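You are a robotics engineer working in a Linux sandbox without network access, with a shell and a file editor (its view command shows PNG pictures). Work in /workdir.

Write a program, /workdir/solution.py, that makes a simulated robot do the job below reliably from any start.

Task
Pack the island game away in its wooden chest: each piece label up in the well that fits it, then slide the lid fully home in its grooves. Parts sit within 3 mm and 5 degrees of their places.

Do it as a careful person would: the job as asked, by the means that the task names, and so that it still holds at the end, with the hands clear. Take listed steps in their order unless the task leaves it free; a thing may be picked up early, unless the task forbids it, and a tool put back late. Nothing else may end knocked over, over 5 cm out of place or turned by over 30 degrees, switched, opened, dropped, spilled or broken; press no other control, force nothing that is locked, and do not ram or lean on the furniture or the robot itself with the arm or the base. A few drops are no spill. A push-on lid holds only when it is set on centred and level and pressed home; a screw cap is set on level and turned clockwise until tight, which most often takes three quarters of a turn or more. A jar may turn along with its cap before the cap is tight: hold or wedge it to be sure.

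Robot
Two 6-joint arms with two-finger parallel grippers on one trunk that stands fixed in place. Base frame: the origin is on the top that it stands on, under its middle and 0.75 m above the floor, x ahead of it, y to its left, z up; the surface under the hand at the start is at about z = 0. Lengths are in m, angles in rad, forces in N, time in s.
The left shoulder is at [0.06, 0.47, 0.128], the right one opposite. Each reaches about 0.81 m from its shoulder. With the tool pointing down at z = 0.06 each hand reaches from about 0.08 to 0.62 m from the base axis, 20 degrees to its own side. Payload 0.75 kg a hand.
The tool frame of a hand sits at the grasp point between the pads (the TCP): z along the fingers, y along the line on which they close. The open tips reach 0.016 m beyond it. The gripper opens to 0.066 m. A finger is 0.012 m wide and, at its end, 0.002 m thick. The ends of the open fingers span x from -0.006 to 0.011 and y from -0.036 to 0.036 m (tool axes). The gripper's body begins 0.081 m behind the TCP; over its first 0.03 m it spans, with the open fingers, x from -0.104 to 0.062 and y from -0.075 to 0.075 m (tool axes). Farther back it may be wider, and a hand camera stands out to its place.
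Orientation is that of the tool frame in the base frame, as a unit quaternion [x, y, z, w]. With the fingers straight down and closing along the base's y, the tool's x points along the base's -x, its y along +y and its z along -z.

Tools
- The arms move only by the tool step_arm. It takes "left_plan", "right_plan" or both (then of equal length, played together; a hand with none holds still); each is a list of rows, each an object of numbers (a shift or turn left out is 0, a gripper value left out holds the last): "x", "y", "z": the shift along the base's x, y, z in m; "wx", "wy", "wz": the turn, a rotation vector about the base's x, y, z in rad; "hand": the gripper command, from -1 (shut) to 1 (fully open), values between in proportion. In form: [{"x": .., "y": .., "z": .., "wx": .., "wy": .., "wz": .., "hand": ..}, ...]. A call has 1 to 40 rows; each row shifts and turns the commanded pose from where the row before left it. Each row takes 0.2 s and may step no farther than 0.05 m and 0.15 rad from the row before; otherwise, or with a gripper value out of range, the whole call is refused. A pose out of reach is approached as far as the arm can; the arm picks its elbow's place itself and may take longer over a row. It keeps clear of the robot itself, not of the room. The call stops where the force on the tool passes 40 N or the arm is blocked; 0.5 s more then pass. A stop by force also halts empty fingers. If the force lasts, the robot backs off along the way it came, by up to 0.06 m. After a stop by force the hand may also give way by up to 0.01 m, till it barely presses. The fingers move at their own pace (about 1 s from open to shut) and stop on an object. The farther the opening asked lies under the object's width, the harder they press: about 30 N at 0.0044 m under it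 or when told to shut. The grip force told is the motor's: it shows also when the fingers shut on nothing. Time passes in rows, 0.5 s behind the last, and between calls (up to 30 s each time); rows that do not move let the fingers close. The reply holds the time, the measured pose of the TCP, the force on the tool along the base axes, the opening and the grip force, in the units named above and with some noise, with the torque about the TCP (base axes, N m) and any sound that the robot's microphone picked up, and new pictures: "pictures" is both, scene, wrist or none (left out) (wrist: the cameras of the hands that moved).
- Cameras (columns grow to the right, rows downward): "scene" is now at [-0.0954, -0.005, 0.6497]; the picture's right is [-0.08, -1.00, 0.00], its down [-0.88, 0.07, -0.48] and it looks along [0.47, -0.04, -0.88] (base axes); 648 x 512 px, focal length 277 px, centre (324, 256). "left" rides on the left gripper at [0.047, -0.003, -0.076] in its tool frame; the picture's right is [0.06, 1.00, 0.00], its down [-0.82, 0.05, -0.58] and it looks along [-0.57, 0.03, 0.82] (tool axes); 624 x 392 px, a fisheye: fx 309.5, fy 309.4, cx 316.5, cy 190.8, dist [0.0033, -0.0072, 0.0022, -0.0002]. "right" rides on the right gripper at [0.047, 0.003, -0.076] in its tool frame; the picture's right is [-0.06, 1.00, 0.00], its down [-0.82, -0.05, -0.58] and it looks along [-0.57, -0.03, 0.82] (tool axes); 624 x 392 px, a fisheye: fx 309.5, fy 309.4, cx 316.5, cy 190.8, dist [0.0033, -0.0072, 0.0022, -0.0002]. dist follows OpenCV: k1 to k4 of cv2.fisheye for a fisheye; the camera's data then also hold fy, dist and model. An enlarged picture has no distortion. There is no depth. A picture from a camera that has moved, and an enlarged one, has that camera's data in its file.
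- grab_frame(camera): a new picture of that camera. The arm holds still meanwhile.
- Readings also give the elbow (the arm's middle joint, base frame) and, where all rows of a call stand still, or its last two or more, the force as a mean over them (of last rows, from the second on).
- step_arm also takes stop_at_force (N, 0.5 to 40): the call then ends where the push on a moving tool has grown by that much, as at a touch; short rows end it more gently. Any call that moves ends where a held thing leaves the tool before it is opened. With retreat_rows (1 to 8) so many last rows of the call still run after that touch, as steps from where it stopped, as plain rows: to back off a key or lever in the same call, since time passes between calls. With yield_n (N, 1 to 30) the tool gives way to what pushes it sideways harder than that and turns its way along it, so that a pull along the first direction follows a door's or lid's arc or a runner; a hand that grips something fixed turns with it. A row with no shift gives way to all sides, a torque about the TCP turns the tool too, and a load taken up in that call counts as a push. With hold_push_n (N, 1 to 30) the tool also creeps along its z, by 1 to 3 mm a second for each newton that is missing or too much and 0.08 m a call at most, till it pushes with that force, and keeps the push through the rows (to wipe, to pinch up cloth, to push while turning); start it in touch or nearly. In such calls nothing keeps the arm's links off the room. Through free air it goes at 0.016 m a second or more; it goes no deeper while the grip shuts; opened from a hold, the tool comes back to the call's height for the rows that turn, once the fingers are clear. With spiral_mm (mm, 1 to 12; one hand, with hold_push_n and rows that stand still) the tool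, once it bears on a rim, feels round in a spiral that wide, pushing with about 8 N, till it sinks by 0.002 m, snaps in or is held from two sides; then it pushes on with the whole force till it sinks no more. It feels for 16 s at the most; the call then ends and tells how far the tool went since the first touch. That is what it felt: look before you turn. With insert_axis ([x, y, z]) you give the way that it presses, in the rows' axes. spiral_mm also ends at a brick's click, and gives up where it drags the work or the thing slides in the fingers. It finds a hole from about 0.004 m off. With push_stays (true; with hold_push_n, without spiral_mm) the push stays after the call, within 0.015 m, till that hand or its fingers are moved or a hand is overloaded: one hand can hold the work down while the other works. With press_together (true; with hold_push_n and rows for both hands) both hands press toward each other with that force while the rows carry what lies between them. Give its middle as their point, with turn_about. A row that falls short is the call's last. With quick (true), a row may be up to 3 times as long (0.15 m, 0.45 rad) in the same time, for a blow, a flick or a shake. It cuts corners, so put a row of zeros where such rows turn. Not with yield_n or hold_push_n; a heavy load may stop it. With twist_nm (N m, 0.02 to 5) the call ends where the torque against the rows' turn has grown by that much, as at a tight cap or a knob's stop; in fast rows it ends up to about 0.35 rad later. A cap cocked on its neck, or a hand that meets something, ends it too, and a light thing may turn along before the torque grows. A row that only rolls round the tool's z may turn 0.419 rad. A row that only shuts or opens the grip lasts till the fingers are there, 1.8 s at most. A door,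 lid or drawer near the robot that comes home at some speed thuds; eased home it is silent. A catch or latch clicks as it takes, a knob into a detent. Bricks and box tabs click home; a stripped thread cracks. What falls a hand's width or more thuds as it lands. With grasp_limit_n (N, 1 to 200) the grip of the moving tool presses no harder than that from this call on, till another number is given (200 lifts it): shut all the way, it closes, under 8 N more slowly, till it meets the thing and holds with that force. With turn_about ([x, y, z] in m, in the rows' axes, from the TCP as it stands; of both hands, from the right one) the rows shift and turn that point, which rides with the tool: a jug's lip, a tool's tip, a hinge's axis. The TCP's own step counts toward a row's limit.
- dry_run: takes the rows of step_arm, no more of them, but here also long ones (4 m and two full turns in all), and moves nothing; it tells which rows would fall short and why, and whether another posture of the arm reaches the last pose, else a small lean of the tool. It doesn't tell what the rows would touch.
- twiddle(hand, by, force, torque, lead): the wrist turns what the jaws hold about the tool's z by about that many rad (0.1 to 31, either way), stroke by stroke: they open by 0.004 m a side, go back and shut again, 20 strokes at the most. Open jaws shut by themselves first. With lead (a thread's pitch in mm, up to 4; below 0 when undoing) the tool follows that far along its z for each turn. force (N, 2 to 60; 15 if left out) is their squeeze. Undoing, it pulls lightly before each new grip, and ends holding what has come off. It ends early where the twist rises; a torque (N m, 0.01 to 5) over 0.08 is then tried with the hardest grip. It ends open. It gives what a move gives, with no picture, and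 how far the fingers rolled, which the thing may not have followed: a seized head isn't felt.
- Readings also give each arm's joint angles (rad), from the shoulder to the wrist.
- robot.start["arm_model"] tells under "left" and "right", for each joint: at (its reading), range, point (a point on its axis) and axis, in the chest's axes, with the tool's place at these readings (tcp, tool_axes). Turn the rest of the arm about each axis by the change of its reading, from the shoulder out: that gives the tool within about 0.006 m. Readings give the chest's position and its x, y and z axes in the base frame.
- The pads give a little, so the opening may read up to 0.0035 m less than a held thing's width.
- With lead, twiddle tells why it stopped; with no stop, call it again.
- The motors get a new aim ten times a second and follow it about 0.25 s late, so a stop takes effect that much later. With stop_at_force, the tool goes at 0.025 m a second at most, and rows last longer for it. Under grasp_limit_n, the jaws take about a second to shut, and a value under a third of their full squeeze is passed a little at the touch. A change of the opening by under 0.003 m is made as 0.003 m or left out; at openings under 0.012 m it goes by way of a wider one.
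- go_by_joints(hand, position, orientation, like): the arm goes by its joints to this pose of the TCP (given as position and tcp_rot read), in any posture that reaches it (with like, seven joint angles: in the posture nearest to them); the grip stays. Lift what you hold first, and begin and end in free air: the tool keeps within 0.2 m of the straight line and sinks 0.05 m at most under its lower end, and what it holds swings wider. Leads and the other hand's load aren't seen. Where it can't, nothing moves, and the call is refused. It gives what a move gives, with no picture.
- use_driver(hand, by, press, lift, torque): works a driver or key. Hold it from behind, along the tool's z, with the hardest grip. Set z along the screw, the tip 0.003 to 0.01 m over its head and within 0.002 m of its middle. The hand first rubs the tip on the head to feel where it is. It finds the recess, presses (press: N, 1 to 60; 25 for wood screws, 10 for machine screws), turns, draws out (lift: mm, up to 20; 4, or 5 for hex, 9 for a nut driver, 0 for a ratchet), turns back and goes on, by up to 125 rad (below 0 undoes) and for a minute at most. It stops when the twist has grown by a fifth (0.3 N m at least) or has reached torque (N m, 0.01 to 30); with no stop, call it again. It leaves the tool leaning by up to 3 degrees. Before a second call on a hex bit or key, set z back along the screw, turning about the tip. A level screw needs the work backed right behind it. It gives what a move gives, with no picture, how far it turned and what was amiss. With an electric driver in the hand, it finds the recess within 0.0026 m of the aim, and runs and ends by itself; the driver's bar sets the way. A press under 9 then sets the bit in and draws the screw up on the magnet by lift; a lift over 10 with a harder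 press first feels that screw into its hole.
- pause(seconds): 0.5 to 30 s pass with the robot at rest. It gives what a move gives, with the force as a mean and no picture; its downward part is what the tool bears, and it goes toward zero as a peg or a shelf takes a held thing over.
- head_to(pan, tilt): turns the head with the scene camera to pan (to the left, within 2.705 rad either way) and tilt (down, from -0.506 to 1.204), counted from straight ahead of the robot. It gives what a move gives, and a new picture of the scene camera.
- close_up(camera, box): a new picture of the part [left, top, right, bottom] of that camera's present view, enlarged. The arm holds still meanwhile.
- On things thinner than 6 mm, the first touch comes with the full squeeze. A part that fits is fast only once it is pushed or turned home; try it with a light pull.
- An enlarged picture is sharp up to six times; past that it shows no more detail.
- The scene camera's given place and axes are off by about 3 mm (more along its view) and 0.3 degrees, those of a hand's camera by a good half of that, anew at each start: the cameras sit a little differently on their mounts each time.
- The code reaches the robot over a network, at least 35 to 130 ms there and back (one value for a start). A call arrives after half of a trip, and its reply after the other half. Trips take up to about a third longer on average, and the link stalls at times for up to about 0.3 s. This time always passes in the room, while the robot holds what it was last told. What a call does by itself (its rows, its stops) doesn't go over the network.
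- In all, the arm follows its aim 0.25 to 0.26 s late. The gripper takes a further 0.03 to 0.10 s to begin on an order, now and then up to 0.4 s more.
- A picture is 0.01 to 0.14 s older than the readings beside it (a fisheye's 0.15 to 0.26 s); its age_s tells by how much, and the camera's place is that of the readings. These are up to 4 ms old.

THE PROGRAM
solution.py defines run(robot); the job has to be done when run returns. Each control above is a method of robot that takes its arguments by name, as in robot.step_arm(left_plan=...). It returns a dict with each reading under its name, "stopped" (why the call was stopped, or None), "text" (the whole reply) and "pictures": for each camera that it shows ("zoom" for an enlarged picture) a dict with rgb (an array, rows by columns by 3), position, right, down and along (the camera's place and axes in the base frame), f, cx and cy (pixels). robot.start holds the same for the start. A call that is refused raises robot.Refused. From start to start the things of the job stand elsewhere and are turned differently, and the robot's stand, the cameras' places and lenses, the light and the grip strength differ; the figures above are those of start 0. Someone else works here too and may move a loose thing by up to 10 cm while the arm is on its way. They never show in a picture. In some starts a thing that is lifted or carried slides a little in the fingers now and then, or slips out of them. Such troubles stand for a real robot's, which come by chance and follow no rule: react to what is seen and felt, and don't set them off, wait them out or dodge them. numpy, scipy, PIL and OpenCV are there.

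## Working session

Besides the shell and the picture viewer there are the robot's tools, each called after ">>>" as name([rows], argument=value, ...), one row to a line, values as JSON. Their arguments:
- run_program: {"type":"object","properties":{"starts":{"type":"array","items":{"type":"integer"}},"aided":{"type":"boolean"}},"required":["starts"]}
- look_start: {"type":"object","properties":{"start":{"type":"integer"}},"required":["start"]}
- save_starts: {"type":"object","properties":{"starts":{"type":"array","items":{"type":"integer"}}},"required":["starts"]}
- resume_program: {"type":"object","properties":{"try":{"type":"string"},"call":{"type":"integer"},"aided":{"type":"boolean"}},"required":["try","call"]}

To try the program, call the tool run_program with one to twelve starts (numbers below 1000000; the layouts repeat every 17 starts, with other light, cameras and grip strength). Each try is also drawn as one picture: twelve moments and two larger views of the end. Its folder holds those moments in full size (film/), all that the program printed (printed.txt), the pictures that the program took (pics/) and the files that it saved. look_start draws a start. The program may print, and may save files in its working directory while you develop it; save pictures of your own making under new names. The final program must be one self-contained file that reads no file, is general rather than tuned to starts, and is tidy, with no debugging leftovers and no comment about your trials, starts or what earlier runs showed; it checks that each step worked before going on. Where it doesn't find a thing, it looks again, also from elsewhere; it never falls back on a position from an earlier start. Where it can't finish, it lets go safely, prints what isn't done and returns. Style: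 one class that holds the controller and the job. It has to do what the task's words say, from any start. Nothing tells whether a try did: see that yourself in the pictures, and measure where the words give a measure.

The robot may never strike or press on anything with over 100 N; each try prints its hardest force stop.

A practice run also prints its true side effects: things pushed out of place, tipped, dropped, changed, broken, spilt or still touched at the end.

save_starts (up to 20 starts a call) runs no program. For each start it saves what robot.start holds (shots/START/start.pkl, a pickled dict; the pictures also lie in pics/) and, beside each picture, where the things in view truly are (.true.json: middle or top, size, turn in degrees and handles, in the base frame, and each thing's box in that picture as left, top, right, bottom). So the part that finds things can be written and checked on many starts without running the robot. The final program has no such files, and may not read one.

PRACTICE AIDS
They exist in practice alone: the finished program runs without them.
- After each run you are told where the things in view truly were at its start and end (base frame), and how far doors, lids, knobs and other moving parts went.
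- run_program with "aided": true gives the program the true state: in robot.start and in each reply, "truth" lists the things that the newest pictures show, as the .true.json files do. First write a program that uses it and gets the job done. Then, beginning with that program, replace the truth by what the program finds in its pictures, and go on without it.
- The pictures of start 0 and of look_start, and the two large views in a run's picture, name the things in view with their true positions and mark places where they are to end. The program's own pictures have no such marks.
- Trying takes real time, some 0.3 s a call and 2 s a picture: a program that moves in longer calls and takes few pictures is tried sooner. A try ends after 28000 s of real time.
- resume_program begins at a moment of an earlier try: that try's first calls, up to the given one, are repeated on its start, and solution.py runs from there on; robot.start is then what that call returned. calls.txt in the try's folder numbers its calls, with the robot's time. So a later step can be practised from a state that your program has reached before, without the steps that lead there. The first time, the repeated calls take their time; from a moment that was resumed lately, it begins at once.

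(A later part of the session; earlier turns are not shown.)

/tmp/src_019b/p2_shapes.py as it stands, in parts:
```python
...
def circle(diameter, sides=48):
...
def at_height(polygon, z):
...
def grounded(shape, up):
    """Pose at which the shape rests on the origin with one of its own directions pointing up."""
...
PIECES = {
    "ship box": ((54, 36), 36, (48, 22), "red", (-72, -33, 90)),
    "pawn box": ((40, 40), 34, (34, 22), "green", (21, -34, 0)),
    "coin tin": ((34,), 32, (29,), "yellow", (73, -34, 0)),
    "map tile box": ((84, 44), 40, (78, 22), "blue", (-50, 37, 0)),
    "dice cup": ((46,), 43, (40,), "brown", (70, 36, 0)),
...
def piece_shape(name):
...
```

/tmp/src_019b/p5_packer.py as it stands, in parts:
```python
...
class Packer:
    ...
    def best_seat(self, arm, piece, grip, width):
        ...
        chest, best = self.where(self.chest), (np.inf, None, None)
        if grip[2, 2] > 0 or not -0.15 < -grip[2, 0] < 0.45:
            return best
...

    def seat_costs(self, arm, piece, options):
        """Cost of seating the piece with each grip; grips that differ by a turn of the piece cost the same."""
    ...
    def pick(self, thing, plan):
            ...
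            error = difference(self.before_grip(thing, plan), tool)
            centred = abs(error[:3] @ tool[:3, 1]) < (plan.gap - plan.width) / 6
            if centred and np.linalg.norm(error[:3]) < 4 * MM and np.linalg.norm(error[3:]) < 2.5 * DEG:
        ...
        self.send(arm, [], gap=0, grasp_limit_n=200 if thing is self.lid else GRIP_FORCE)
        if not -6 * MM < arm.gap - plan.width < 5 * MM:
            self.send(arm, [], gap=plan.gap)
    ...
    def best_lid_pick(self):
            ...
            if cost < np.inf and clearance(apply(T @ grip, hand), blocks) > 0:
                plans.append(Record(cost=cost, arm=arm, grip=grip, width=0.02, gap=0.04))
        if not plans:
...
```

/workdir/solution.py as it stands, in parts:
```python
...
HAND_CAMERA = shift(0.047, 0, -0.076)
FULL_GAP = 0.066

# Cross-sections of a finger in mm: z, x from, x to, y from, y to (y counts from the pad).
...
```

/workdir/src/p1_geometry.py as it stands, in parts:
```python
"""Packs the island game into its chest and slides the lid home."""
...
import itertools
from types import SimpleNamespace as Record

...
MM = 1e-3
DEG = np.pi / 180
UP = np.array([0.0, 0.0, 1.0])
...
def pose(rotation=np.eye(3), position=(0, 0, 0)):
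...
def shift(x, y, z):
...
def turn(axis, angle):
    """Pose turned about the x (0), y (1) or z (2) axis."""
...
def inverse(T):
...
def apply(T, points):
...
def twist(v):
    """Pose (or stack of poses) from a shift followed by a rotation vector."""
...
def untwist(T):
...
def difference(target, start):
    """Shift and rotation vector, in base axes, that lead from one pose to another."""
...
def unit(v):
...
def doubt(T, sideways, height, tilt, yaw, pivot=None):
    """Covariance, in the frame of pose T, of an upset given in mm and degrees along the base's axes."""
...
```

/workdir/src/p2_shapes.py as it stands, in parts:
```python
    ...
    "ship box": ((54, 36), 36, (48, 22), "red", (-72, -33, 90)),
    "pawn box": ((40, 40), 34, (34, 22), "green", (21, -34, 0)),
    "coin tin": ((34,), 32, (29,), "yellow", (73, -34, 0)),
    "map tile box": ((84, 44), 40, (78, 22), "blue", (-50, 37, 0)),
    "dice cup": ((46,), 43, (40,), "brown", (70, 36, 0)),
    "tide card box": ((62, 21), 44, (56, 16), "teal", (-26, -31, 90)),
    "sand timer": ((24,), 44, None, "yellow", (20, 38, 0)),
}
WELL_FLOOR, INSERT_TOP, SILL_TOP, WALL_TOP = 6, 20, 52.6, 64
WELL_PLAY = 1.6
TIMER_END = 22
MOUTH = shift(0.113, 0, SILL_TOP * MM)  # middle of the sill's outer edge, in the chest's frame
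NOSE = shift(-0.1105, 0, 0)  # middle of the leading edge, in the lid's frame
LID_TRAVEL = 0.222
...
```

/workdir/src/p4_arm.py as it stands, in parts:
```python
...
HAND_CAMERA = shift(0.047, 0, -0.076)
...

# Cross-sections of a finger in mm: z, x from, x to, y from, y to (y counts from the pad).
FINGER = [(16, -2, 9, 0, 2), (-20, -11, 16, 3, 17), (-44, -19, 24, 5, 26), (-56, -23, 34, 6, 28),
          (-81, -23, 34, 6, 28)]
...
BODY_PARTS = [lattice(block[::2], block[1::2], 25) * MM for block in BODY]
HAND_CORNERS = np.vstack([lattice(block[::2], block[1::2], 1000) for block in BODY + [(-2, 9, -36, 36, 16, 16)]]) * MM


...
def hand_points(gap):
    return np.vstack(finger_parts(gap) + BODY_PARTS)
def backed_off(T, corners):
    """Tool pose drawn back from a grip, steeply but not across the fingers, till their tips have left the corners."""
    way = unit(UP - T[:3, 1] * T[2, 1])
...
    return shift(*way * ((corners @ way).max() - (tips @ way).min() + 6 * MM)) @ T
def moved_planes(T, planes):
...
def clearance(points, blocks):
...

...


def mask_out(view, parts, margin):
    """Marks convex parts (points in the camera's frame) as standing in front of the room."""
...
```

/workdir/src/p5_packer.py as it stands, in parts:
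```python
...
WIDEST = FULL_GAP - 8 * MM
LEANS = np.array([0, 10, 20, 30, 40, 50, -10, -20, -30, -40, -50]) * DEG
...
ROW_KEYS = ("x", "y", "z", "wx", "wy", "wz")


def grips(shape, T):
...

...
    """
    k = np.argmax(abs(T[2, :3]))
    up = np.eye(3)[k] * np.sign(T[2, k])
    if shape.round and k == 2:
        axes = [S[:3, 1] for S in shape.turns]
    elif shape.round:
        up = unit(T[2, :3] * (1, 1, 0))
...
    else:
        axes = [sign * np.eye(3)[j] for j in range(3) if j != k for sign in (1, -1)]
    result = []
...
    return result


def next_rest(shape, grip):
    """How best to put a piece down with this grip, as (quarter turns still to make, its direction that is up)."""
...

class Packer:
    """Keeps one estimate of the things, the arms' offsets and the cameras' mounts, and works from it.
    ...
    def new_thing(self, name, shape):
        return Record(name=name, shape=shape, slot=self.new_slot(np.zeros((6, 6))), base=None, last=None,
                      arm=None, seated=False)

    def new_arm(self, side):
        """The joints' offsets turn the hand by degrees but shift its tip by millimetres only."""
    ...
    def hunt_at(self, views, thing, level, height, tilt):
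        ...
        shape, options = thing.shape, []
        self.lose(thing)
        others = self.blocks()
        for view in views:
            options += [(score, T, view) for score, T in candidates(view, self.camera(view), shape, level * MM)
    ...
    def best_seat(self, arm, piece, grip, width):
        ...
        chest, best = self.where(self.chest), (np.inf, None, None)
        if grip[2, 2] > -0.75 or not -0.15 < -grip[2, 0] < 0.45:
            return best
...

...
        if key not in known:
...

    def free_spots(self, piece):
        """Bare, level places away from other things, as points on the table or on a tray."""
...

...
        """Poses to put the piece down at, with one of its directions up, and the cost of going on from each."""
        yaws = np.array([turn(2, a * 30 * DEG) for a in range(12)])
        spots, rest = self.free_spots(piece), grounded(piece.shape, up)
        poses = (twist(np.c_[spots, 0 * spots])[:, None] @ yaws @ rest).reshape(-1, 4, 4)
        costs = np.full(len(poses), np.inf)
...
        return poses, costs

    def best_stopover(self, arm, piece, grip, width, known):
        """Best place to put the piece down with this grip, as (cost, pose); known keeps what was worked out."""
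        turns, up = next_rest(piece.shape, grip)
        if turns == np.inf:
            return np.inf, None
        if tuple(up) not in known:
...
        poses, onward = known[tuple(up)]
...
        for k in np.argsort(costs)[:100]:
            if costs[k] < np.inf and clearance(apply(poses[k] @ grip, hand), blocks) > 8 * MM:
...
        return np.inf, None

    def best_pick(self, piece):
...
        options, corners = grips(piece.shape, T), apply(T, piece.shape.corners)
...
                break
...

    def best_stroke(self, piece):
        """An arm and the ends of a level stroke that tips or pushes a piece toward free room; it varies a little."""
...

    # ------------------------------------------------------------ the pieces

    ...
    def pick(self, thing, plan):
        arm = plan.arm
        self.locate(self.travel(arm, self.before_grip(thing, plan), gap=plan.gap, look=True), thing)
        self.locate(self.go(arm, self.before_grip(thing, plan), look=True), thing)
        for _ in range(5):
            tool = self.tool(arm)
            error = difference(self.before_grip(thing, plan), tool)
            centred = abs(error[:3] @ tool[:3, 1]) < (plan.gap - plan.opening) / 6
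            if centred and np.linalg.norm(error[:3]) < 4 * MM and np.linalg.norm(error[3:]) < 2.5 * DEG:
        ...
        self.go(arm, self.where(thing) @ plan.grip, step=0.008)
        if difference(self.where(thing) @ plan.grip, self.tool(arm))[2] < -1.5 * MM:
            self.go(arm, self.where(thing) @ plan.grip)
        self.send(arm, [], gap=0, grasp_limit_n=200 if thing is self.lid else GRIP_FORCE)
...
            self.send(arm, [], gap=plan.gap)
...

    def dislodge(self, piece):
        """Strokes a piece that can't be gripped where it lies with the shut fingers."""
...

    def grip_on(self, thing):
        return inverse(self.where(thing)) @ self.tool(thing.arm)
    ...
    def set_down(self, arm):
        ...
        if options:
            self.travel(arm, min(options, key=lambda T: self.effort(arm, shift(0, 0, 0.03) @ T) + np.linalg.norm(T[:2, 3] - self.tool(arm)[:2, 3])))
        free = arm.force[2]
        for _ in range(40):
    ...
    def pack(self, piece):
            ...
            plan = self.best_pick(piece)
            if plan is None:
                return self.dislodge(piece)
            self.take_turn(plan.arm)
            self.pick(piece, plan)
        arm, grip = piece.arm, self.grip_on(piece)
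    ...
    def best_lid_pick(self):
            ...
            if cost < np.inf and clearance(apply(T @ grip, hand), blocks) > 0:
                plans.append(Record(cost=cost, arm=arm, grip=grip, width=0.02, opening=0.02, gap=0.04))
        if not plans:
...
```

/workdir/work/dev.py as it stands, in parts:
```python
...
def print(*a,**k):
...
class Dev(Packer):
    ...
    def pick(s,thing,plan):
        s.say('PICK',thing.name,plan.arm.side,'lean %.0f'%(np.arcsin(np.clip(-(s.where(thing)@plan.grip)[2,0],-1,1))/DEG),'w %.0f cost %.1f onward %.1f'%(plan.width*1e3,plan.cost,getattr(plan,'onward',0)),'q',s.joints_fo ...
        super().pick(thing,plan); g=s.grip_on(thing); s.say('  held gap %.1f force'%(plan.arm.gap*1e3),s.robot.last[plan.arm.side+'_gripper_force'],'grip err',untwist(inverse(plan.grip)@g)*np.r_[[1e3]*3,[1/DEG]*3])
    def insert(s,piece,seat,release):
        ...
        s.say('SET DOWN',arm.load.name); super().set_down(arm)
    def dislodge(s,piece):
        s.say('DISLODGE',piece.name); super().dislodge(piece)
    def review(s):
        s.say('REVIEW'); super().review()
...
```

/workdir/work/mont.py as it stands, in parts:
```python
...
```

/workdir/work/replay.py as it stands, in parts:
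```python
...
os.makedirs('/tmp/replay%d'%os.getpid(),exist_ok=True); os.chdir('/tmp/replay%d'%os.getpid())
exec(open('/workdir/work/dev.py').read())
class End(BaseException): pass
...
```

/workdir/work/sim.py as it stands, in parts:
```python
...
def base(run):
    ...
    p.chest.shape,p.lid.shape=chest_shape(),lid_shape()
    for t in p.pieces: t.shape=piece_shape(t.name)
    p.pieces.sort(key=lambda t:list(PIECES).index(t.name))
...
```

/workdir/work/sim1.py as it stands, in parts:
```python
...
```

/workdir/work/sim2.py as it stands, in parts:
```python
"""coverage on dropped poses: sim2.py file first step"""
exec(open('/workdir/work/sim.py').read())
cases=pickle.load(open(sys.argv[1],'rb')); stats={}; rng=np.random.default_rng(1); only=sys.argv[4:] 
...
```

```bash
cd /workdir && python3 - <<'EOF'
import re
f='/workdir/src/p5_packer.py'; s=open(f).read()
a=s.index('def grips(shape, T):'); b=s.index('class Packer:')
s=s[:a]+'''def grips(shape, T):
    """Ways to hold a piece that rests at pose T: cost, tool pose in its frame, its width and the opening needed.

    For cramped places there are costly ones that are shallow, off the middle or askew to the faces.
    """
    k = np.argmax(abs(T[2, :3]))
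    up = np.eye(3)[k] * np.sign(T[2, k])
    if shape.round and k == 2:
        axes = [S[:3, 1] for S in shape.turns]
    elif shape.round:
        up = unit(T[2, :3] * (1, 1, 0))
        axes = [np.cross(up, UP), np.cross(UP, up), UP, -UP]
    else:
        axes = [sign * np.eye(3)[j] for j in range(3) if j != k for sign in (1, -1)]
    result = []
    for axis in axes:
        along = np.cross(up, axis)
        length, width, height = np.linalg.norm(np.array([along, axis, up]) * shape.size, axis=1)
        barrel = shape.round and abs(along[2]) > 0.5
        asides = (0,) if shape.round and not barrel else (0, 1, -1)
        lean, shallow, aside, askew = np.array(list(itertools.product(LEANS, (0, 1), asides, ASKEW))).T
        sink = (height / 2 - 4 * MM if barrel else 5 * MM) + 4.8 * MM * abs(lean)
        reach, none = (8 - 5 * shallow) * MM, 0 * lean
        overhang, slant = (sink + reach) * np.sin(askew), width / 2 * abs(np.tan(askew))
        poses = (pose(np.c_[along, axis, -up], shape.middle + up * height / 2)
                 @ twist(np.c_[aside * min(length / 5, 0.01), none, sink, none, -lean, none])
                 @ twist(np.c_[none, -overhang / 2, reach + slant * (not barrel), askew, none, none])
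                 @ shift(-4 * MM, 0, -FINGER_TIP))
        openings = width / np.cos(askew) + abs(overhang)
        costs = (3.6 * lean ** 2 + (lean < 0) + 10 * width + 4 * shallow + 3 * abs(aside) + 35 * abs(askew)
                 + 8 * (openings > WIDEST))
        result += [Record(cost=cost, grip=grip, width=width, opening=opening)
                   for cost, grip, opening in zip(costs, poses, openings) if opening < FULL_GAP - 3 * MM]
    return result


def next_rest(shape, grip):
    """How best to put a piece down with this grip, as (quarter turns still to make, its direction that is up)."""
    walls = circle(2, 24 if shape.round else 4)
    ups = np.r_[[UP, -UP], at_height(walls, 0)]
    too_wide = np.linalg.norm(walls[:, ::-1] * shape.size[:2], axis=1) > WIDEST
    room = (apply(grip, HAND_CORNERS) @ ups.T).min(0) - (shape.corners @ ups.T).min(0)
    askew = abs(ups @ grip[:3, 1])
    possible = (askew < 0.6) & (ups @ grip[:3, 2] < -0.55) & (room > 2 * MM)
    turns = np.where(possible, np.r_[0, 2 * shape.label.any(), 1 + too_wide], np.inf)
    best = np.argmin(turns + askew)
    return turns[best], ups[best]


'''+s[b:]
a=s.index('    def seat_costs('); b=s.index('    def free_spots(')
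s=s[:a]+'''    def seat_cost(self, arm, piece, option, known):
        """Cost of seating the piece with a grip; known keeps it for grips that differ by a turn of the piece."""
        key = (arm.side, *option.grip[2].round(4), round(option.width, 4))
        if key not in known:
            known[key] = self.best_seat(arm, piece, option.grip, option.opening)[0]
        return known[key]

'''+s[b:]
a=s.index('    def stopovers('); b=s.index('    def best_stroke(')
s=s[:a]+'''    def stopovers(self, piece, up, known):
        """Poses to put the piece down at, with one of its directions up, and the cost of going on from each."""
        yaws = np.array([turn(2, a * 30 * DEG) for a in range(12)])
        spots, rest = self.free_spots(piece), grounded(piece.shape, up)
        poses = (twist(np.c_[spots, 0 * spots])[:, None] @ yaws @ rest).reshape(-1, 4, 4)
        costs = np.full(len(poses), np.inf)
        for arm, option in itertools.product(self.arms, grips(piece.shape, rest)):
            if option.cost < (1.1 if up[2] > 0.9 else 4.5) and apply(rest @ option.grip, HAND_CORNERS)[:, 2].min() > 0:
                onward = min(self.seat_cost(arm, piece, option, known),
                             STOPOVER + QUARTER_TURN * next_rest(piece.shape, option.grip)[0])
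                costs = np.minimum(costs, option.cost + onward + self.effort(arm, poses @ option.grip))
        return poses, costs

    def best_stopover(self, arm, piece, grip, width, known):
        """Best place to put the piece down with this grip, as (cost, pose); known keeps what was worked out."""
        turns, up = next_rest(piece.shape, grip)
        if turns == np.inf:
            return np.inf, None
        if tuple(up) not in known:
            known[tuple(up)] = self.stopovers(piece, up, known)
        poses, onward = known[tuple(up)]
        costs = STOPOVER + onward + self.effort(arm, poses @ grip, apply(inverse(grip), piece.shape.corners))
        blocks, hand = self.blocks(piece)[1:], hand_points(width + 12 * MM)
        for k in np.argsort(costs)[:100]:
            if costs[k] < np.inf and clearance(apply(poses[k] @ grip, hand), blocks) > 8 * MM:
                return costs[k] + (QUARTER_TURN - STOPOVER) * min(turns, 1), poses[k]
        return np.inf, None

    def best_pick(self, piece):
        """The arm, grip and finger opening that get a piece into its well most easily; None if there is none."""
        T, blocks, known = self.where(piece), self.blocks(piece), {}
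        options, corners = grips(piece.shape, T), apply(T, piece.shape.corners)
        poses = T @ np.array([option.grip for option in options])
        plans = [(option.cost + effort, arm, option) for arm in self.arms
                 for option, effort in zip(options, self.effort(arm, poses, [(0, 0, 0.045)]))]
        best, least = None, np.inf
        for cost, arm, option in sorted(plans, key=lambda plan: plan[0]):
            if cost >= least:
                break
            grip, turns = option.grip, next_rest(piece.shape, option.grip)[0]
            if cost + QUARTER_TURN * turns >= least:
                continue
            gap, room = best_gap(T @ grip, option.opening, corners, blocks)
            cost += np.interp(room / MM, (-3, 0, 8), (50, 1.6, 0), left=np.inf)
            onward = self.seat_cost(arm, piece, option, known) if cost < least else np.inf
            if onward == np.inf and cost + STOPOVER + QUARTER_TURN * turns < least:
                onward = self.best_stopover(arm, piece, grip, option.opening, known)[0]
            if cost + onward < least:
                best, least = Record(**vars(option), arm=arm, gap=gap), cost + onward
                best.cost,best.onward=cost,onward #DEV
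        return best

'''+s[b:]
open(f,'w').write(s)
exec(open('/workdir/work/rep.py').read())
rep(5,[('''ROW_KEYS =''','''ASKEW = np.array([0, 15, -15, 30, -30]) * DEG
STOPOVER, QUARTER_TURN = 5, 20  # costs of putting a piece down on the way, and of having to turn it up yet
ROW_KEYS ='''),
('if grip[2, 2] > 0 or not','if grip[2, 2] > -0.75 or not'),
('(plan.gap - plan.width) / 6','(plan.gap - plan.opening) / 6'),
('if not -6 * MM < arm.gap - plan.width < 5 * MM:','if not plan.width - 6 * MM < arm.gap < plan.opening + 5 * MM:'),
('width=0.02, gap=0.04','width=0.02, opening=0.02, gap=0.04')])
rep(4,[('FULL_GAP = 0.066\n','FULL_GAP, FINGER_TIP = 0.066, 0.016\n'),
('BODY + [(0, 0, -36, 36, 16, 16)]','BODY + [(-2, 9, -36, 36, 16, 16)]'),
('''def hand_points(gap):''','''@functools.lru_cache(maxsize=256)
def hand_points(gap):'''),
('''    tips = apply(T, [(x * MM, 0, FINGER[0][0] * MM) for x in FINGER[0][1:3]])''','''    tips = apply(T, [(x * MM, 0, FINGER_TIP) for x in FINGER[0][1:3]])'''),
('''def mask_out(''','''def best_gap(T, opening, corners, blocks):
    """How far to open the fingers for a grip at tool pose T, and the room that the hand then has on its way in."""
    way = T, backed_off(T, corners)
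    for spare, enough in ((16, 3), (10, 2), (6, -np.inf)):
        gap = min(opening + spare * MM, FULL_GAP)
        room = clearance(np.vstack([apply(S, hand_points(gap)) for S in way]), blocks)
        if room > enough * MM:
            return gap, room


def mask_out(''')])
rep(1,[('import itertools\n','import functools\nimport itertools\n')])
EOF
sed -i 's/s=.%s w%.0f l%.0f r%.0f %.1f+%.1f.%(plan.arm.side\[0\],plan.width\*1e3,/s="%s w%.0f\/%.0f l%.0f r%.0f %.1f+%.1f"%(plan.arm.side[0],plan.width*1e3,plan.opening*1e3,/' work/sim.py; sed -i 's/plan.grip,plan.width/plan.grip,plan.opening/g' work/sim.py
export OMP_NUM_THREADS=1; time ( python3 work/sim1.py ship,pawn,coin,map,dice,tide,sand 0 3 > /tmp/a.txt 2>&1 & python3 work/sim2.py work/dropsA.pkl 0 2 10 46 122 132 140 150 200 212 220 232 240 250 258 260 > /tmp/b.txt 2>&1; wait); cat /tmp/a.txt; echo; cut -c1-300 /tmp/b.txt
```

```text
017_start102 ship 0.4+1.9 seat6;  pawn 0.9+0.2 seat0;  coin 0.3+0.0 seat0;  map 2.4+7.0 ->(100,-206)|0.6+1.5 seat2;  dice 0.5+5.6 ->(174,-12)|0.5+0.1 seat0;  tide 0.3+0.1 seat0;  sand 0.3+0.0 seat0;  
017_start106 ship 0.4+1.9 seat6;  pawn 0.5+0.2 seat0;  coin 0.3+0.0 seat0;  map 1.0+2.0 seat6;  dice 0.5+5.6 ->(149,-12)|0.5+0.1 seat0;  tide 0.2+0.1 seat0;  sand 0.2+0.0 seat0;  
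017_start110 ship 0.4+1.9 seat6;  pawn 0.9+1.5 seat6;  coin 0.3+0.0 seat0;  map 0.6+1.6 seat0;  dice 0.9+5.6 ->(100,-109)|0.6+0.0 seat0;  tide 0.3+0.2 seat0;  sand 0.2+0.0 seat0;  
018_start1 ship 0.4+1.9 seat6;  pawn 0.9+0.1 seat0;  coin 0.4+0.0 seat0;  map 0.4+1.2 seat0;  dice 0.5+5.6 ->(149,12)|0.5+0.1 seat0;  tide 0.3+0.1 seat0;  sand 0.2+0.0 seat0;  
018_start2 ship 2.5+7.4 ->(125,-61)|0.4+1.9 seat6;  pawn 0.5+0.4 seat0;  coin 0.3+0.0 seat0;  map 0.5+1.4 seat0;  dice 0.5+5.6 ->(174,-12)|0.5+0.1 seat0;  tide 0.2+0.1 seat0;  sand 0.2+0.0 seat0;  

10 ship none mid [-76. -37.  38.] up [ 0.25 -0.65  0.72] axis [-0.69 -0.12  0.72] NONE 1s
46 pawn ok mid [ 19. -24.  37.] up [-0.01 -0.01 -1.  ] axis [-0.01  0.02 -1.  ] r w40/40 l-39 r1 3.2+28.3 ->(248,230) | l w40/40 l-40 r0 3.2+5.5 ->(174,-230) | r w40/40 l-0 r0 0.4+0.1 seat0 2s
122 map  none mid [-51.  39.  37.] up [ 0.1  -0.37  0.92] axis [-0.12  0.36  0.92] NONE 1s
132 map  ok mid [-51.  33.  38.] up [ 0.1  -0.92  0.37] axis [0.09 0.93 0.37] r w40/40 l31 r-22 3.4+28.2 ->(125,-303) | r w44/44 l-40 r0 3.2+6.9 ->(125,230) | l w44/44 l-0 r0 0.4+1.4 seat0 1s
140 map  tight mid [-51.  33.  33.] up [-0.   -0.39  0.92] axis [-0.    0.39  0.92] l w44/56 l36 r1 33.2+7.0 ->(100,-230) | r w44/44 l10 r0 0.6+1.4 seat2 1s
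150 map  none mid [-49.  39.  32.] up [ 0.   -0.34  0.94] axis [-0.01  0.34  0.94] NONE 1s
200 tide tight mid [-28. -20.  30.] up [ 0. -1.  0.] axis [-0.99  0.11  0.  ] r w44/44 l40 r-0 39.8+28.0 ->(100,-303) | r w21/21 l-40 r0 3.0+5.4 ->(100,230) | l w21/21 l-0 r0 0.2+0.1 seat0 2s
212 tide tight mid [-15. -29.  38.] up [0.19 0.64 0.74] axis [ 0.63 -0.23  0.74] r w21/21 l3 r40 27.0+5.3 ->(174,-279) | r w21/21 l-0 r0 0.2+0.1 seat0 1s
220 tide ok mid [-34. -32.  32.] up [ 0.  -0.6  0.8] axis [-0.6 -0.   0.8] r w62/62 l-7 r-0 18.3+5.3 ->(199,158) | l w21/21 l-0 r0 0.2+0.1 seat0 1s
232 tide tight mid [-32. -32.  38.] up [ 0.16 -0.68  0.71] axis [-0.69 -0.12  0.71] l w21/24 l9 r-28 55.7+0.2 seat0 1s
240 sand tight mid [38. 50. 33.] up [-0.78 -0.61  0.11] axis [0.54 0.83 0.11] r w44/44 l30 r-6 54.3+28.1 ->(125,230) | l w24/24 l-40 r-0 4.1+5.3 ->(100,-230) | r w24/24 l-0 r0 0.2+0.0 seat0 6s
250 sand tight mid [ 9. 13. 32.] up [0.9  0.43 0.  ] axis [ 0.03 -1.    0.  ] r w24/29 l-40 r-11 29.2+5.4 ->(520,-206) | r w24/24 l-0 r0 0.3+0.0 seat0 2s
258 sand ok mid [38. 13. 32.] up [-0.74  0.68  0.  ] axis [ 0.48 -0.88  0.  ] r w44/44 l0 r0 1.3+28.0 ->(174,-376) | r w24/24 l-40 r-0 4.1+5.4 ->(495,-158) | r w24/24 l-0 r0 0.3+0.0 seat0 5s
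260 sand none mid [27. 58. 32.] up [-0.22 -0.98  0.  ] axis [ 1.   -0.09  0.  ] NONE 1s
ship box {'none': 1}
pawn box {'ok': 1}
map tile box {'none': 2, 'ok': 1, 'tight': 1}
tide card box {'tight': 3, 'ok': 1}
sand timer {'tight': 2, 'ok': 1, 'none': 1}
real	0m31.429s
user	0m38.677s
sys	0m0.369s
```

```bash
cd /workdir && cat > /tmp/d2.py <<'EOF'
exec(open('/workdir/work/lib.py').read())
for run in ('019_start1','019_start4','019_start126'):
    log=pickle.load(open('/workdir/runs/%s/log.pkl'%run,'rb')); truth={}; txt=open('/workdir/runs/%s/dev.txt'%run).read()
    import re
    ds=[(int(a),b) for a,b in re.findall(r'#(\d+) t\d+ DISLODGE (.*)',txt)][:7]
    def tr(upto,name):
        t=None
        for n,_,_,r in log[:upto+1]:
            for x in r.get('truth') or []:
                if x['name']==name: t=x
        return t
    for n0,name in ds:
        n=[n for n,nm,kw,r in log[n0+1:n0+6] if nm=='step_arm' and any(len(kw.get(s+'_plan',[]))>12 and 'hand' not in kw[s+'_plan'][0] and r[s+'_position'][2]<0.09 for s in('left','right'))][0]
        _,_,kw,r=log[n]; s='left' if 'left_plan' in kw else 'right'; c=tr(n-1,'wooden game chest'); c2=tr(n+7,'wooden game chest'); C=shift(*c['centre'][:2],0)@turn(2,c['yaw']*DEG); C2=shift(*c2['centre'][:2],0)@turn(2,c2['yaw']*DEG)
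        rows=np.array([[x.get(k,0) for k in 'xyz'] for x in kw[s+'_plan']]); lev=rows[-9:].sum(0)
        T=inverse(C)@pose(Rotation.from_quat(r[s+'_tcp_rot']).as_matrix(),r[s+'_position'])
        print(run,n,name[:4],'piece',(apply(inverse(C),tr(n-1,name)['centre'])*1e3).round(),tr(n-1,name)['tilt'],'->',(apply(inverse(C2),tr(n+7,name)['centre'])*1e3).round(),tr(n+7,name)['tilt'],'dir',(C[:3,:3].T@lev*1e3).round(),'end tip',(apply(T,(0.003,0,0.016))*1e3).round(),'y',T[:3,1].round(1),'F',(C[:3,:3].T@r[s+'_wrist_force']).round(),'chest moved',(untwist(inverse(C)@C2)[[0,1,5]]*(1e3,1e3,57)).round())
EOF
python3 /tmp/d2.py
```

```text
019_start1 321 tide piece [-33. -31.  33.] 38 -> [-34. -32.  33.] 38 dir [ 28. -28.  -0.] end tip [-23. -39.  42.] y [-0.7  0.7  0. ] F [-10.   0.   1.] chest moved [ 22. -17.   7.]
019_start1 331 tide piece [-34. -32.  33.] 38 -> [-33. -32.  33.] 38 dir [ 25. -32.  -0.] end tip [-22. -43.  50.] y [-0.6  0.8  0. ] F [-10.   2.   4.] chest moved [ 20. -19.   6.]
019_start1 341 tide piece [-33. -32.  33.] 38 -> [-33. -31.  33.] 38 dir [ 30. -22.  -1.] end tip [-24. -40.  52.] y [-0.8  0.6 -0. ] F [-7.  6.  2.] chest moved [ 25. -18.   6.]
019_start1 350 tide piece [-33. -31.  33.] 38 -> [-33. -31.  33.] 39 dir [25. 30. -0.] end tip [-27. -24.  53.] y [-0.7 -0.7  0. ] F [-5. -1.  2.] chest moved [24. 18. -4.]
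019_start1 360 tide piece [-33. -31.  33.] 39 -> [-34. -33.  33.] 39 dir [ 15. -30.   9.] end tip [-23. -14.  50.] y [ 0.4 -0.9  0. ] F [-6.  7.  2.] chest moved [  8. -16.   5.]
019_start1 370 tide piece [-34. -33.  33.] 39 -> [-35. -31.  33.] 38 dir [ 16. -33.  -1.] end tip [-27. -42.  53.] y [ 0.4 -0.9  0. ] F [-6.  7.  1.] chest moved [ 12. -38.   9.]
019_start1 380 tide piece [-35. -31.  33.] 38 -> [-35. -30.  33.] 38 dir [ 24. -31.  -1.] end tip [-28. -42.  53.] y [ 0.6 -0.8  0. ] F [-5.  7.  2.] chest moved [ 20. -30.  11.]
019_start4 27 ship piece [-72. -36.  36.] 45 -> [-71. -35.  36.] 41 dir [  3. -33.  14.] end tip [-72. -36.  60.] y [-0.2  1.  -0. ] F [4. 5. 2.] chest moved [ -1. -17.   5.]
019_start4 35 ship piece [-71. -35.  36.] 41 -> [-60. -36.  38.] 0 dir [ 36. -15.   0.] end tip [-46. -24.  57.] y [-0.9  0.3 -0.1] F [-5.  0.  2.] chest moved [0. 0. 0.]
019_start4 301 tide piece [-34. -30.  38.] 47 -> [-34. -32.  33.] 38 dir [ 30. -26.   4.] end tip [-38. -10.  55.] y [-0.8  0.6 -0. ] F [-6.  0.  1.] chest moved [ 4. -7.  3.]
019_start4 309 tide piece [-34. -32.  33.] 38 -> [-34. -31.  33.] 38 dir [ 15. -37.  -0.] end tip [-36. -41.  49.] y [-0.4  0.9  0. ] F [-6.  4.  2.] chest moved [ 18. -28.  11.]
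019_start4 325 tide piece [-34. -31.  33.] 38 -> [-34. -32.  33.] 40 dir [ 31. -22.  -0.] end tip [-29. -41.  47.] y [-0.9  0.5 -0. ] F [-10.   0.   2.] chest moved [ 26. -12.   8.]
019_start4 352 tide piece [-32. -31.  33.] 42 -> [-33. -32.  33.] 42 dir [ 28. -26.  -0.] end tip [-32. -38.  46.] y [ 0.8 -0.6  0. ] F [-12.   2.   3.] chest moved [ 26. -16.   7.]
019_start4 377 tide piece [-33. -32.  33.] 42 -> [-34. -31.  33.] 38 dir [ 25. -30.   0.] end tip [-38. -41.  47.] y [ 0.7 -0.7 -0. ] F [-7.  6.  2.] chest moved [ 14. -16.   7.]
019_start126 268 tide piece [-15. -25.  38.] 48 -> [-18. -22.  38.] 43 dir [37.  4. -0.] end tip [ 2.  2. 57.] y [ 1.   0.1 -0. ] F [-4.  2.  1.] chest moved [ 1. -1.  0.]
019_start126 292 tide piece [-28. -25.  30.] 89 -> [-28. -25.  30.] 89 dir [ 32. -23.   1.] end tip [-27. -16.  47.] y [-0.8  0.6 -0. ] F [-5. -2. -1.] chest moved [0. 0. 0.]
```

```bash
cd /workdir && cat > work/sim3.py <<'EOF'
"""best room over dropped poses for orders"""
exec(open('/workdir/work/sim.py').read())
__name__='x'; exec(open('/workdir/work/drop.py').read().split('\n',2)[2])
B=[base(r) for r in RUNS[::3]]
def room_of(p,piece):
    T,blocks=p.where(piece),[moved_planes(p.where(t),s.planes) for t in p.things if t is p.chest or t.seated for s in t.shape.solids]
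    options,corners=grips(piece.shape,T),apply(T,piece.shape.corners); poses=T@np.array([o.grip for o in options])
    e=np.minimum(*[p.effort(a,poses,[(0,0,0.045)]) for a in p.arms]); best=-1
    for k in np.argsort([o.cost for o in options]+e):
        if e[k]==np.inf: break
        o=options[k]; r=clearance(apply(poses[k],hand_points(min(o.opening+0.006,FULL_GAP))),blocks)-0.001*(o.cost>8)-0.001*(o.cost>16)
        if r>best and next_rest(piece.shape,o.grip)[0]<np.inf: best=r
        if best>0.001: break
    return best*1e3
for arg in sys.argv[2:]:
    order=[[n for n in PIECES if n.startswith(a)][0] for a in arg.split(',')]; tot=0; print(arg)
    for k,name in enumerate(order):
        rng=np.random.default_rng(5); W=world(order[:k]); sh=piece_shape(name); rs=[]
        for j in range(int(sys.argv[1])):
            s=rng.choice([0.003,0.007,0.03]); T=sh.seat@shift(*rng.normal(size=2)*s,rng.uniform(0.03,0.08))@twist(np.r_[0,0,0,rng.normal(size=3)*(4,4,300*s)*DEG])
            T=drop(W,name,T,rng.uniform(0.4,0.9)); p=B[j%len(B)]; m=apply(T,sh.middle)
            for t in p.pieces:
                if t.name in order[:k]: seat(p,t)
                else: p.put(t,None,0)
            piece=[t for t in p.pieces if t.name==name][0]; p.put(piece,p.where(p.chest)@T,np.eye(6)*1e-8)
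            if m[2]<0.01 or (abs(m[:2])>(0.113,0.083)).any(): continue
            rs.append(9 if p.sits(piece) else room_of(p,piece))
        loss=np.mean(np.interp(rs,(-10,-6,-3,0,1),(1,0.6,0.3,0.08,0.02))); tot+=loss/7
        print('  ',name[:4],'loss %.2f'%loss,[int(round(r)) for r in sorted(rs) if r<0],flush=True)
    print('  total %.3f'%tot,flush=True)
EOF
export OMP_NUM_THREADS=1; time ( timeout 575 python3 work/sim3.py 50 ship,pawn,coin,map,dice,tide,sand sand,ship,tide,map,pawn,coin,dice > /tmp/a.txt 2>&1 & timeout 575 python3 work/sim3.py 50 ship,sand,map,tide,pawn,coin,dice tide,sand,ship,map,pawn,dice,coin > /tmp/b.txt 2>&1; wait); cat /tmp/a.txt /tmp/b.txt
```

```text
ship,pawn,coin,map,dice,tide,sand
   ship loss 0.03 [-2, 0]
   pawn loss 0.02 []
   coin loss 0.02 []
   map  loss 0.11 [-4, -4, -4, -4, -3, -3, -3, -3, -3, -3, -3, -3, -2, -2]
   dice loss 0.05 [-4, -2, -2, -1, -1, 0]
   tide loss 0.08 [-3, -3, -3, -2, -2, -2, -2, -2, -2, -1, -1, -1, -1, -1, 0]
   sand loss 0.07 [-4, -4, -3, -3, -3, -3, -2, -1, -1]
  total 0.053
sand,ship,tide,map,pawn,coin,dice
   sand loss 0.02 []
   ship loss 0.03 [-2, 0]
   tide loss 0.05 [-3, -2, -2, -2, -2, -1, -1, -1, -1, 0]
   map  loss 0.12 [-4, -4, -4, -4, -4, -3, -3, -3, -3, -3, -3, -3, -3, -3, -2]
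   pawn loss 0.04 [-3, -1, -1, -1, 0]
   coin loss 0.02 []
   dice loss 0.04 [-2, -2, -1, -1, 0]
  total 0.045
ship,sand,map,tide,pawn,coin,dice
   ship loss 0.03 [-2, 0]
   sand loss 0.02 []
   map  loss 0.12 [-4, -4, -4, -4, -4, -3, -3, -3, -3, -3, -3, -3, -3, -2, -2]
   tide loss 0.05 [-3, -2, -2, -2, -2, -1, -1, -1]
   pawn loss 0.04 [-3, -1, -1, -1, 0]
   coin loss 0.02 []
   dice loss 0.04 [-2, -2, -1, -1, 0]
  total 0.045
tide,sand,ship,map,pawn,dice,coin
   tide loss 0.02 []
   sand loss 0.02 []
   ship loss 0.06 [-3, -3, -3, -3, -3, 0, 0, 0, 0]
   map  loss 0.12 [-4, -4, -4, -4, -4, -3, -3, -3, -3, -3, -3, -3, -3, -3, -2]
   pawn loss 0.04 [-3, -1, -1, -1, 0]
   dice loss 0.04 [-2, -2, -1, -1, 0]
   coin loss 0.02 []
  total 0.046
real	2m26.428s
user	4m33.435s
sys	0m6.361s
```

```bash
cd /workdir && python3 - <<'EOF'
f='/workdir/src/p5_packer.py'; s=open(f).read()
a=s.index('    def best_stroke('); b=s.index('    # ------------------------------------------------------------ the pieces')
s=s[:a]+s[b:]
a=s.index('    def dislodge('); b=s.index('    def grip_on(')
s=s[:a]+s[b:]
open(f,'w').write(s)
exec(open('/workdir/work/rep.py').read())
rep(5,[('''            if plan is None:
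                return self.dislodge(piece)
''','''            if plan is None:
                self.lose(piece)
                raise RuntimeError(f"no way to take the {piece.name}")
'''),
('arm=None, seated=False)\n\n    def new_arm','arm=None, seated=False, misses=0)\n\n    def new_arm'),
('''        """The arm, grip and finger opening that get a piece into its well most easily; None if there is none."""
''','''        """The arm, grip and finger opening that get a piece into its well most easily; None if there is none.

        After a miss the choice varies, so that the same grip isn't tried over and over.
        """
'''),
('''        plans = [(option.cost + effort, arm, option) for arm in self.arms
                 for option, effort in zip(options, self.effort(arm, poses, [(0, 0, 0.045)]))]
''','''        plans = [(option.cost + effort + 5 * piece.misses * self.chance.random(), arm, option) for arm in self.arms
                 for option, effort in zip(options, self.effort(arm, poses, [(0, 0, 0.045)]))]
'''),
('(-3, 0, 8), (50, 1.6, 0), left','(-6, 0, 8), (100, 1.6, 0), left'),
('''        if difference(self.where(thing) @ plan.grip, self.tool(arm))[2] < -1.5 * MM:
''','''        if -4 * MM < difference(self.where(thing) @ plan.grip, self.tool(arm))[2] < -1.5 * MM:
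'''),
('''            self.lose(thing)
            raise RuntimeError(f"missed the''','''            self.lose(thing)
            thing.misses += 1
            raise RuntimeError(f"missed the'''),
('''        arm = plan.arm
        thing.last, arm.span, arm.troubles = self.where(thing), plan.width, 0
        T = inverse(self.tool(arm)) @ thing.last
        T[1, 3] -= (T @ plan.grip)[1, 3]
        self.put(thing, self.tool(arm) @ T, doubt(turn(0, np.pi / 2) @ T, 1.5, 0.3, 1.5, 1.5, np.zeros(3)), arm)
''','''        arm, loose = plan.arm, (plan.opening - plan.width) / MM
        thing.last, thing.misses, arm.span, arm.troubles = self.where(thing), 0, plan.width, 0
        T = inverse(self.tool(arm)) @ thing.last
        T[1, 3] -= (T @ plan.grip)[1, 3]
        between_tips = turn(0, np.pi / 2) @ shift(0, 0, -FINGER_TIP) @ T
        self.put(thing, self.tool(arm) @ T, doubt(between_tips, 1.5, 0.3 + loose / 3, 1.5 + loose, 1.5, 0), arm)
'''),
('''            self.travel(arm, min(options, key=lambda T: self.effort(arm, shift(0, 0, 0.03) @ T) + np.linalg.norm(T[:2, 3] - self.tool(arm)[:2, 3])))
''','''            ways = np.linalg.norm(np.array(options)[:, :2, 3] - self.tool(arm)[:2, 3], axis=1)
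            self.travel(arm, options[np.argmin(self.effort(arm, shift(0, 0, 0.03) @ options) + ways)])
''')])
rep(2,[('''    "pawn box": ((40, 40), 34, (34, 22), "green", (21, -34, 0)),
    "coin tin": ((34,), 32, (29,), "yellow", (73, -34, 0)),
    "map tile box": ((84, 44), 40, (78, 22), "blue", (-50, 37, 0)),
    "dice cup": ((46,), 43, (40,), "brown", (70, 36, 0)),
    "tide card box": ((62, 21), 44, (56, 16), "teal", (-26, -31, 90)),
    "sand timer": ((24,), 44, None, "yellow", (20, 38, 0)),
''','''    "sand timer": ((24,), 44, None, "yellow", (20, 38, 0)),
    "tide card box": ((62, 21), 44, (56, 16), "teal", (-26, -31, 90)),
    "map tile box": ((84, 44), 40, (78, 22), "blue", (-50, 37, 0)),
    "pawn box": ((40, 40), 34, (34, 22), "green", (21, -34, 0)),
    "coin tin": ((34,), 32, (29,), "yellow", (73, -34, 0)),
    "dice cup": ((46,), 43, (40,), "brown", (70, 36, 0)),
''')])
EOF
sed -i 's/for t in p.pieces: t.shape=piece_shape(t.name)/for t in p.pieces: t.shape=piece_shape(t.name); t.misses=0/' work/sim.py
python3 - <<'EOF'
import re
f='/workdir/work/dev.py'; s=open(f).read()
s=s.replace("""    def dislodge(s,piece):
        s.say('DISLODGE',piece.name); super().dislodge(piece)
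""","")
s=s.replace("""'w %.0f cost %.1f onward %.1f'%(plan.width*1e3,""","""'roll %.0f'%(np.arcsin((s.where(thing)@plan.grip)[2,1])/DEG),'w %.0f/%.0f/%.0f cost %.1f onward %.1f'%(plan.width*1e3,plan.opening*1e3,plan.gap*1e3,""")
s=s.replace("""'grip err',untwist(inverse(plan.grip)@g)*np.r_[[1e3]*3,[1/DEG]*3])""","""'grip err',untwist(inverse(plan.grip)@inverse(thing.last)@s.tool(plan.arm))*np.r_[[1e3]*3,[1/DEG]*3])""")
open(f,'w').write(s)
EOF
export OMP_NUM_THREADS=1; time ( python3 work/sim1.py ship,sand,tide,map,pawn,coin,dice 0 2 > /tmp/a.txt 2>&1 & python3 work/sim1.py ship,sand,tide,map,pawn,coin,dice 1 2 > /tmp/b.txt 2>&1; wait); cat /tmp/a.txt /tmp/b.txt | cut -c1-260
```

```text
017_start102 ship 0.4+1.9 seat6;  sand 0.3+0.0 seat0;  tide 0.3+0.1 seat0;  map 2.4+7.0 ->(100,-206)|0.6+1.5 seat2;  pawn 0.5+1.0 seat2;  coin 0.3+0.0 seat0;  dice 0.5+5.6 ->(174,-12)|0.5+0.1 seat0;  
017_start104 ship 2.7+7.4 ->(149,-61)|0.5+1.9 seat6;  sand 0.2+0.0 seat0;  tide 0.2+0.1 seat0;  map 0.5+1.6 seat0;  pawn 0.5+0.9 seat0;  coin 0.3+0.0 seat0;  dice 0.6+5.6 ->(174,12)|0.5+0.1 seat0;  
017_start107 ship 0.4+1.9 seat6;  sand 0.2+0.0 seat0;  tide 0.3+0.1 seat0;  map 0.4+1.1 seat0;  pawn 0.4+0.3 seat0;  coin 0.3+0.0 seat0;  dice 1.7+5.6 ->(471,-133)|0.6+0.0 seat0;  
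017_start110 ship 0.4+1.9 seat6;  sand 0.2+0.0 seat0;  tide 0.3+0.2 seat0;  map 0.6+1.6 seat0;  pawn 0.9+1.5 seat6;  coin 0.3+0.0 seat0;  dice 0.9+5.6 ->(100,-109)|0.6+0.0 seat0;  
017_start113 ship 5.1+2.4 seat7;  sand 0.2+0.0 seat0;  tide 0.3+0.1 seat0;  map 0.5+1.2 seat0;  pawn 0.5+1.0 seat2;  coin 0.3+0.0 seat0;  dice 0.6+5.6 ->(149,85)|0.6+0.0 seat0;  
018_start126 ship 5.0+2.3 seat7;  sand 0.2+0.0 seat0;  tide 1.0+0.1 seat0;  map 0.6+1.4 seat2;  pawn 0.5+0.9 seat0;  coin 0.3+0.0 seat0;  dice 0.5+5.5 ->(174,36)|0.5+0.1 seat0;  
018_start2 ship 2.5+7.4 ->(125,-61)|0.4+1.9 seat6;  sand 0.2+0.0 seat0;  tide 0.2+0.1 seat0;  map 0.5+1.4 seat0;  pawn 0.5+0.7 seat0;  coin 0.3+0.0 seat0;  dice 0.5+5.6 ->(174,-12)|0.5+0.1 seat0;  
018_start5 ship 0.4+1.9 seat6;  sand 0.2+0.0 seat0;  tide 0.4+0.1 seat0;  map 0.4+1.1 seat0;  pawn 0.4+0.7 seat0;  coin 0.3+0.0 seat0;  dice 1.5+5.6 ->(471,-133)|0.6+0.0 seat0;  
017_start103 ship 0.5+1.9 seat6;  sand 0.2+0.0 seat0;  tide 0.3+0.1 seat0;  map 0.4+1.2 seat0;  pawn 0.9+0.8 seat2;  coin 0.4+0.0 seat0;  dice 0.5+5.6 ->(149,-12)|0.5+0.1 seat0;  
017_start106 ship 0.4+1.9 seat6;  sand 0.2+0.0 seat0;  tide 0.2+0.1 seat0;  map 1.0+2.0 seat6;  pawn 0.5+0.5 seat0;  coin 0.3+0.0 seat0;  dice 0.5+5.6 ->(149,-12)|0.5+0.1 seat0;  
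017_start109 ship 5.0+2.3 seat7;  sand 0.2+0.0 seat0;  tide 0.9+0.1 seat0;  map 0.5+1.5 seat0;  pawn 0.5+0.8 seat0;  coin 0.3+0.0 seat0;  dice 0.5+5.5 ->(174,36)|0.5+0.1 seat0;  
017_start112 ship 0.4+1.9 seat6;  sand 0.3+0.0 seat0;  tide 0.2+0.1 seat0;  map 0.6+1.4 seat2;  pawn 1.5+5.5 ->(100,-158)|0.4+0.1 seat0;  coin 0.3+0.0 seat0;  dice 3.2+5.6 ->(100,-230)|0.5+0.1 seat0;  
018_start1 ship 0.4+1.9 seat6;  sand 0.2+0.0 seat0;  tide 0.3+0.1 seat0;  map 0.4+1.2 seat0;  pawn 0.9+0.8 seat2;  coin 0.4+0.0 seat0;  dice 0.5+5.6 ->(149,12)|0.5+0.1 seat0;  
018_start128 ship 0.4+2.2 seat6;  sand 0.2+0.0 seat0;  tide 0.8+0.2 seat0;  map 0.5+1.1 seat0;  pawn 0.4+5.4 ->(174,12)|0.4+0.0 seat0;  coin 0.3+0.0 seat0;  dice 0.5+0.0 seat0;  
018_start4 ship 0.4+1.9 seat6;  sand 0.2+0.0 seat0;  tide 0.2+0.1 seat0;  map 1.0+2.0 seat6;  pawn 0.5+0.6 seat0;  coin 0.3+0.0 seat0;  dice 0.5+5.6 ->(149,12)|0.5+0.1 seat0;  
real	0m14.557s
user	0m25.428s
sys	0m0.269s
```

```bash
cd /workdir && sed -i 's/4 \* shallow + 3 \* abs(aside)/6 * shallow + 5 * abs(aside)/' src/p5*.py && cat > work/sim4.py <<'EOF'
"""lying on the table anywhere"""
exec(open('/workdir/work/sim.py').read())
rng=np.random.default_rng(int(sys.argv[1])); res={}; t00=time.time()
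while time.time()-t00<int(sys.argv[2]):
    run=RUNS[rng.integers(len(RUNS))]; p=base(run); k=rng.integers(7); piece=p.pieces[k]
    for t in p.pieces[:k]: seat(p,t)
    up=[UP,-UP,np.array([1.,0,0]),np.array([0,1.,0]),np.array([-1.,0,0]),np.array([0,-1.,0])][rng.integers(6)]
    for _ in range(100):
        T=shift(rng.uniform(0.06,0.62),rng.uniform(-0.47,0.47),0)@turn(2,rng.uniform(0,6.3))@grounded(piece.shape,up)
        if clearance(apply(T,piece.shape.corners),p.blocks(piece)[1:])>0.001 and clearance(apply(T,piece.shape.middle[None]),p.blocks(piece)[1:])>0.01: break
    p.put(piece,T,np.eye(6)*1e-8); t0=time.time(); ok,out=chain(p,piece,6); res.setdefault((ok,len(out)),0); res[ok,len(out)]+=1
    if not ok or len(out)>3 or time.time()-t0>20: print(run,piece.name[:4],(p.middle(piece)*0+apply(T,piece.shape.middle)*1e3).round(),up,'axis',T[:3,2].round(1),' | '.join(out),'%.0fs'%(time.time()-t0),flush=True)
print(res)
EOF
export OMP_NUM_THREADS=1; ( python3 work/sim4.py 1 300 > /tmp/a.txt 2>&1 & python3 work/sim4.py 2 300 > /tmp/b.txt 2>&1; wait); cat /tmp/a.txt /tmp/b.txt | cut -c1-330
```

```text
018_start5 pawn [ 75. 238.  20.] [0. 1. 0.] axis [-0.2  1.   0. ] l w40/40 l-0 r0 0.4+28.2 ->(125,-36) | r w34/34 l-0 r0 0.4+28.2 ->(174,-352) | r w40/40 l-40 r0 3.2+5.7 ->(495,-158) | r w40/40 l-0 r0 0.4+0.1 seat0 2s
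017_start106 tide [ 201. -399.   31.] [1. 0. 0.] axis [-0.2 -1.   0. ] r w21/21 l-0 r0 0.2+28.0 ->(125,36) | l w21/21 l-0 r0 0.2+28.0 ->(298,327) | l w21/21 l-40 r0 3.0+5.4 ->(100,-230) | r w21/21 l-0 r0 0.2+0.1 seat0 2s
018_start2 sand [ 281. -199.   12.] [0. 1. 0.] axis [-0.2 -1.   0. ] r w24/24 l-0 r0 0.3+28.0 ->(174,-279) | r w24/24 l-0 r0 0.2+28.0 ->(174,-279) | r w24/24 l-0 r0 0.2+28.0 ->(174,-279) | r w24/24 l-0 r0 0.2+28.0 ->(174,-279) | r w24/24 l-0 r0 0.2+28.0 ->(174,-279) | r w24/24 l-0 r0 0.2+28.0 ->(174,-279) | LOOP 9s
017_start102 sand [ 494. -241.   12.] [0. 1. 0.] axis [1.  0.3 0. ] r w24/24 l-0 r0 0.2+28.0 ->(199,-230) | r w24/24 l-0 r0 0.2+28.0 ->(199,-230) | r w24/24 l-0 r0 0.2+28.0 ->(199,-230) | r w24/24 l-0 r0 0.2+28.0 ->(199,-230) | r w24/24 l-0 r0 0.2+28.0 ->(199,-230) | r w24/24 l-0 r0 0.2+28.0 ->(199,-230) | LOOP 11s
017_start109 map  [279. 199.  22.] [ 0. -1.  0.] axis [-1. -0.  0.] NONE 1s
017_start104 pawn [ 509. -157.   20.] [-1.  0.  0.] axis [0.8 0.5 0. ] r w40/40 l10 r0 0.5+28.2 ->(174,-279) | r w40/40 l-0 r0 0.4+28.2 ->(174,-279) | r w40/40 l-0 r0 0.4+28.2 ->(174,-279) | r w40/40 l-0 r0 0.4+28.2 ->(174,-279) | r w40/40 l-0 r0 0.4+28.2 ->(174,-279) | r w40/40 l-0 r0 0.4+28.2 ->(174,-279) | LOOP 5s
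{(True, 2): 89, (True, 4): 2, (True, 3): 47, (True, 1): 18, (False, 7): 3, (False, 1): 1}
018_start1 tide [109. -28.  31.] [1. 0. 0.] axis [-0.5  0.8  0. ] l w21/21 l-0 r0 0.2+28.0 ->(125,-36) | r w21/21 l-0 r0 0.2+28.0 ->(174,-279) | r w21/21 l-40 r0 8.8+5.6 ->(100,-85) | r w21/21 l10 r0 0.4+0.1 seat0 2s
017_start106 pawn [270. 459.  20.] [0. 1. 0.] axis [-1.   0.1  0. ] l w40/40 l-0 r0 0.4+28.2 ->(125,-36) | r w34/34 l-0 r0 0.4+28.2 ->(100,-303) | r w40/40 l-40 r0 3.2+5.7 ->(495,-158) | r w40/40 l-0 r0 0.4+0.1 seat0 2s
018_start1 map  [493. 470.  22.] [0. 1. 0.] axis [ 0.1 -1.   0. ] l w40/40 l-0 r0 0.4+47.2 ->(125,109) | l w40/40 l40 r0 2.3+28.2 ->(273,327) | l w44/44 l-40 r0 3.2+6.9 ->(421,327) | l w44/44 l-0 r0 0.5+1.2 seat0 1s
{(True, 1): 35, (True, 3): 68, (True, 2): 90, (True, 4): 3}
```

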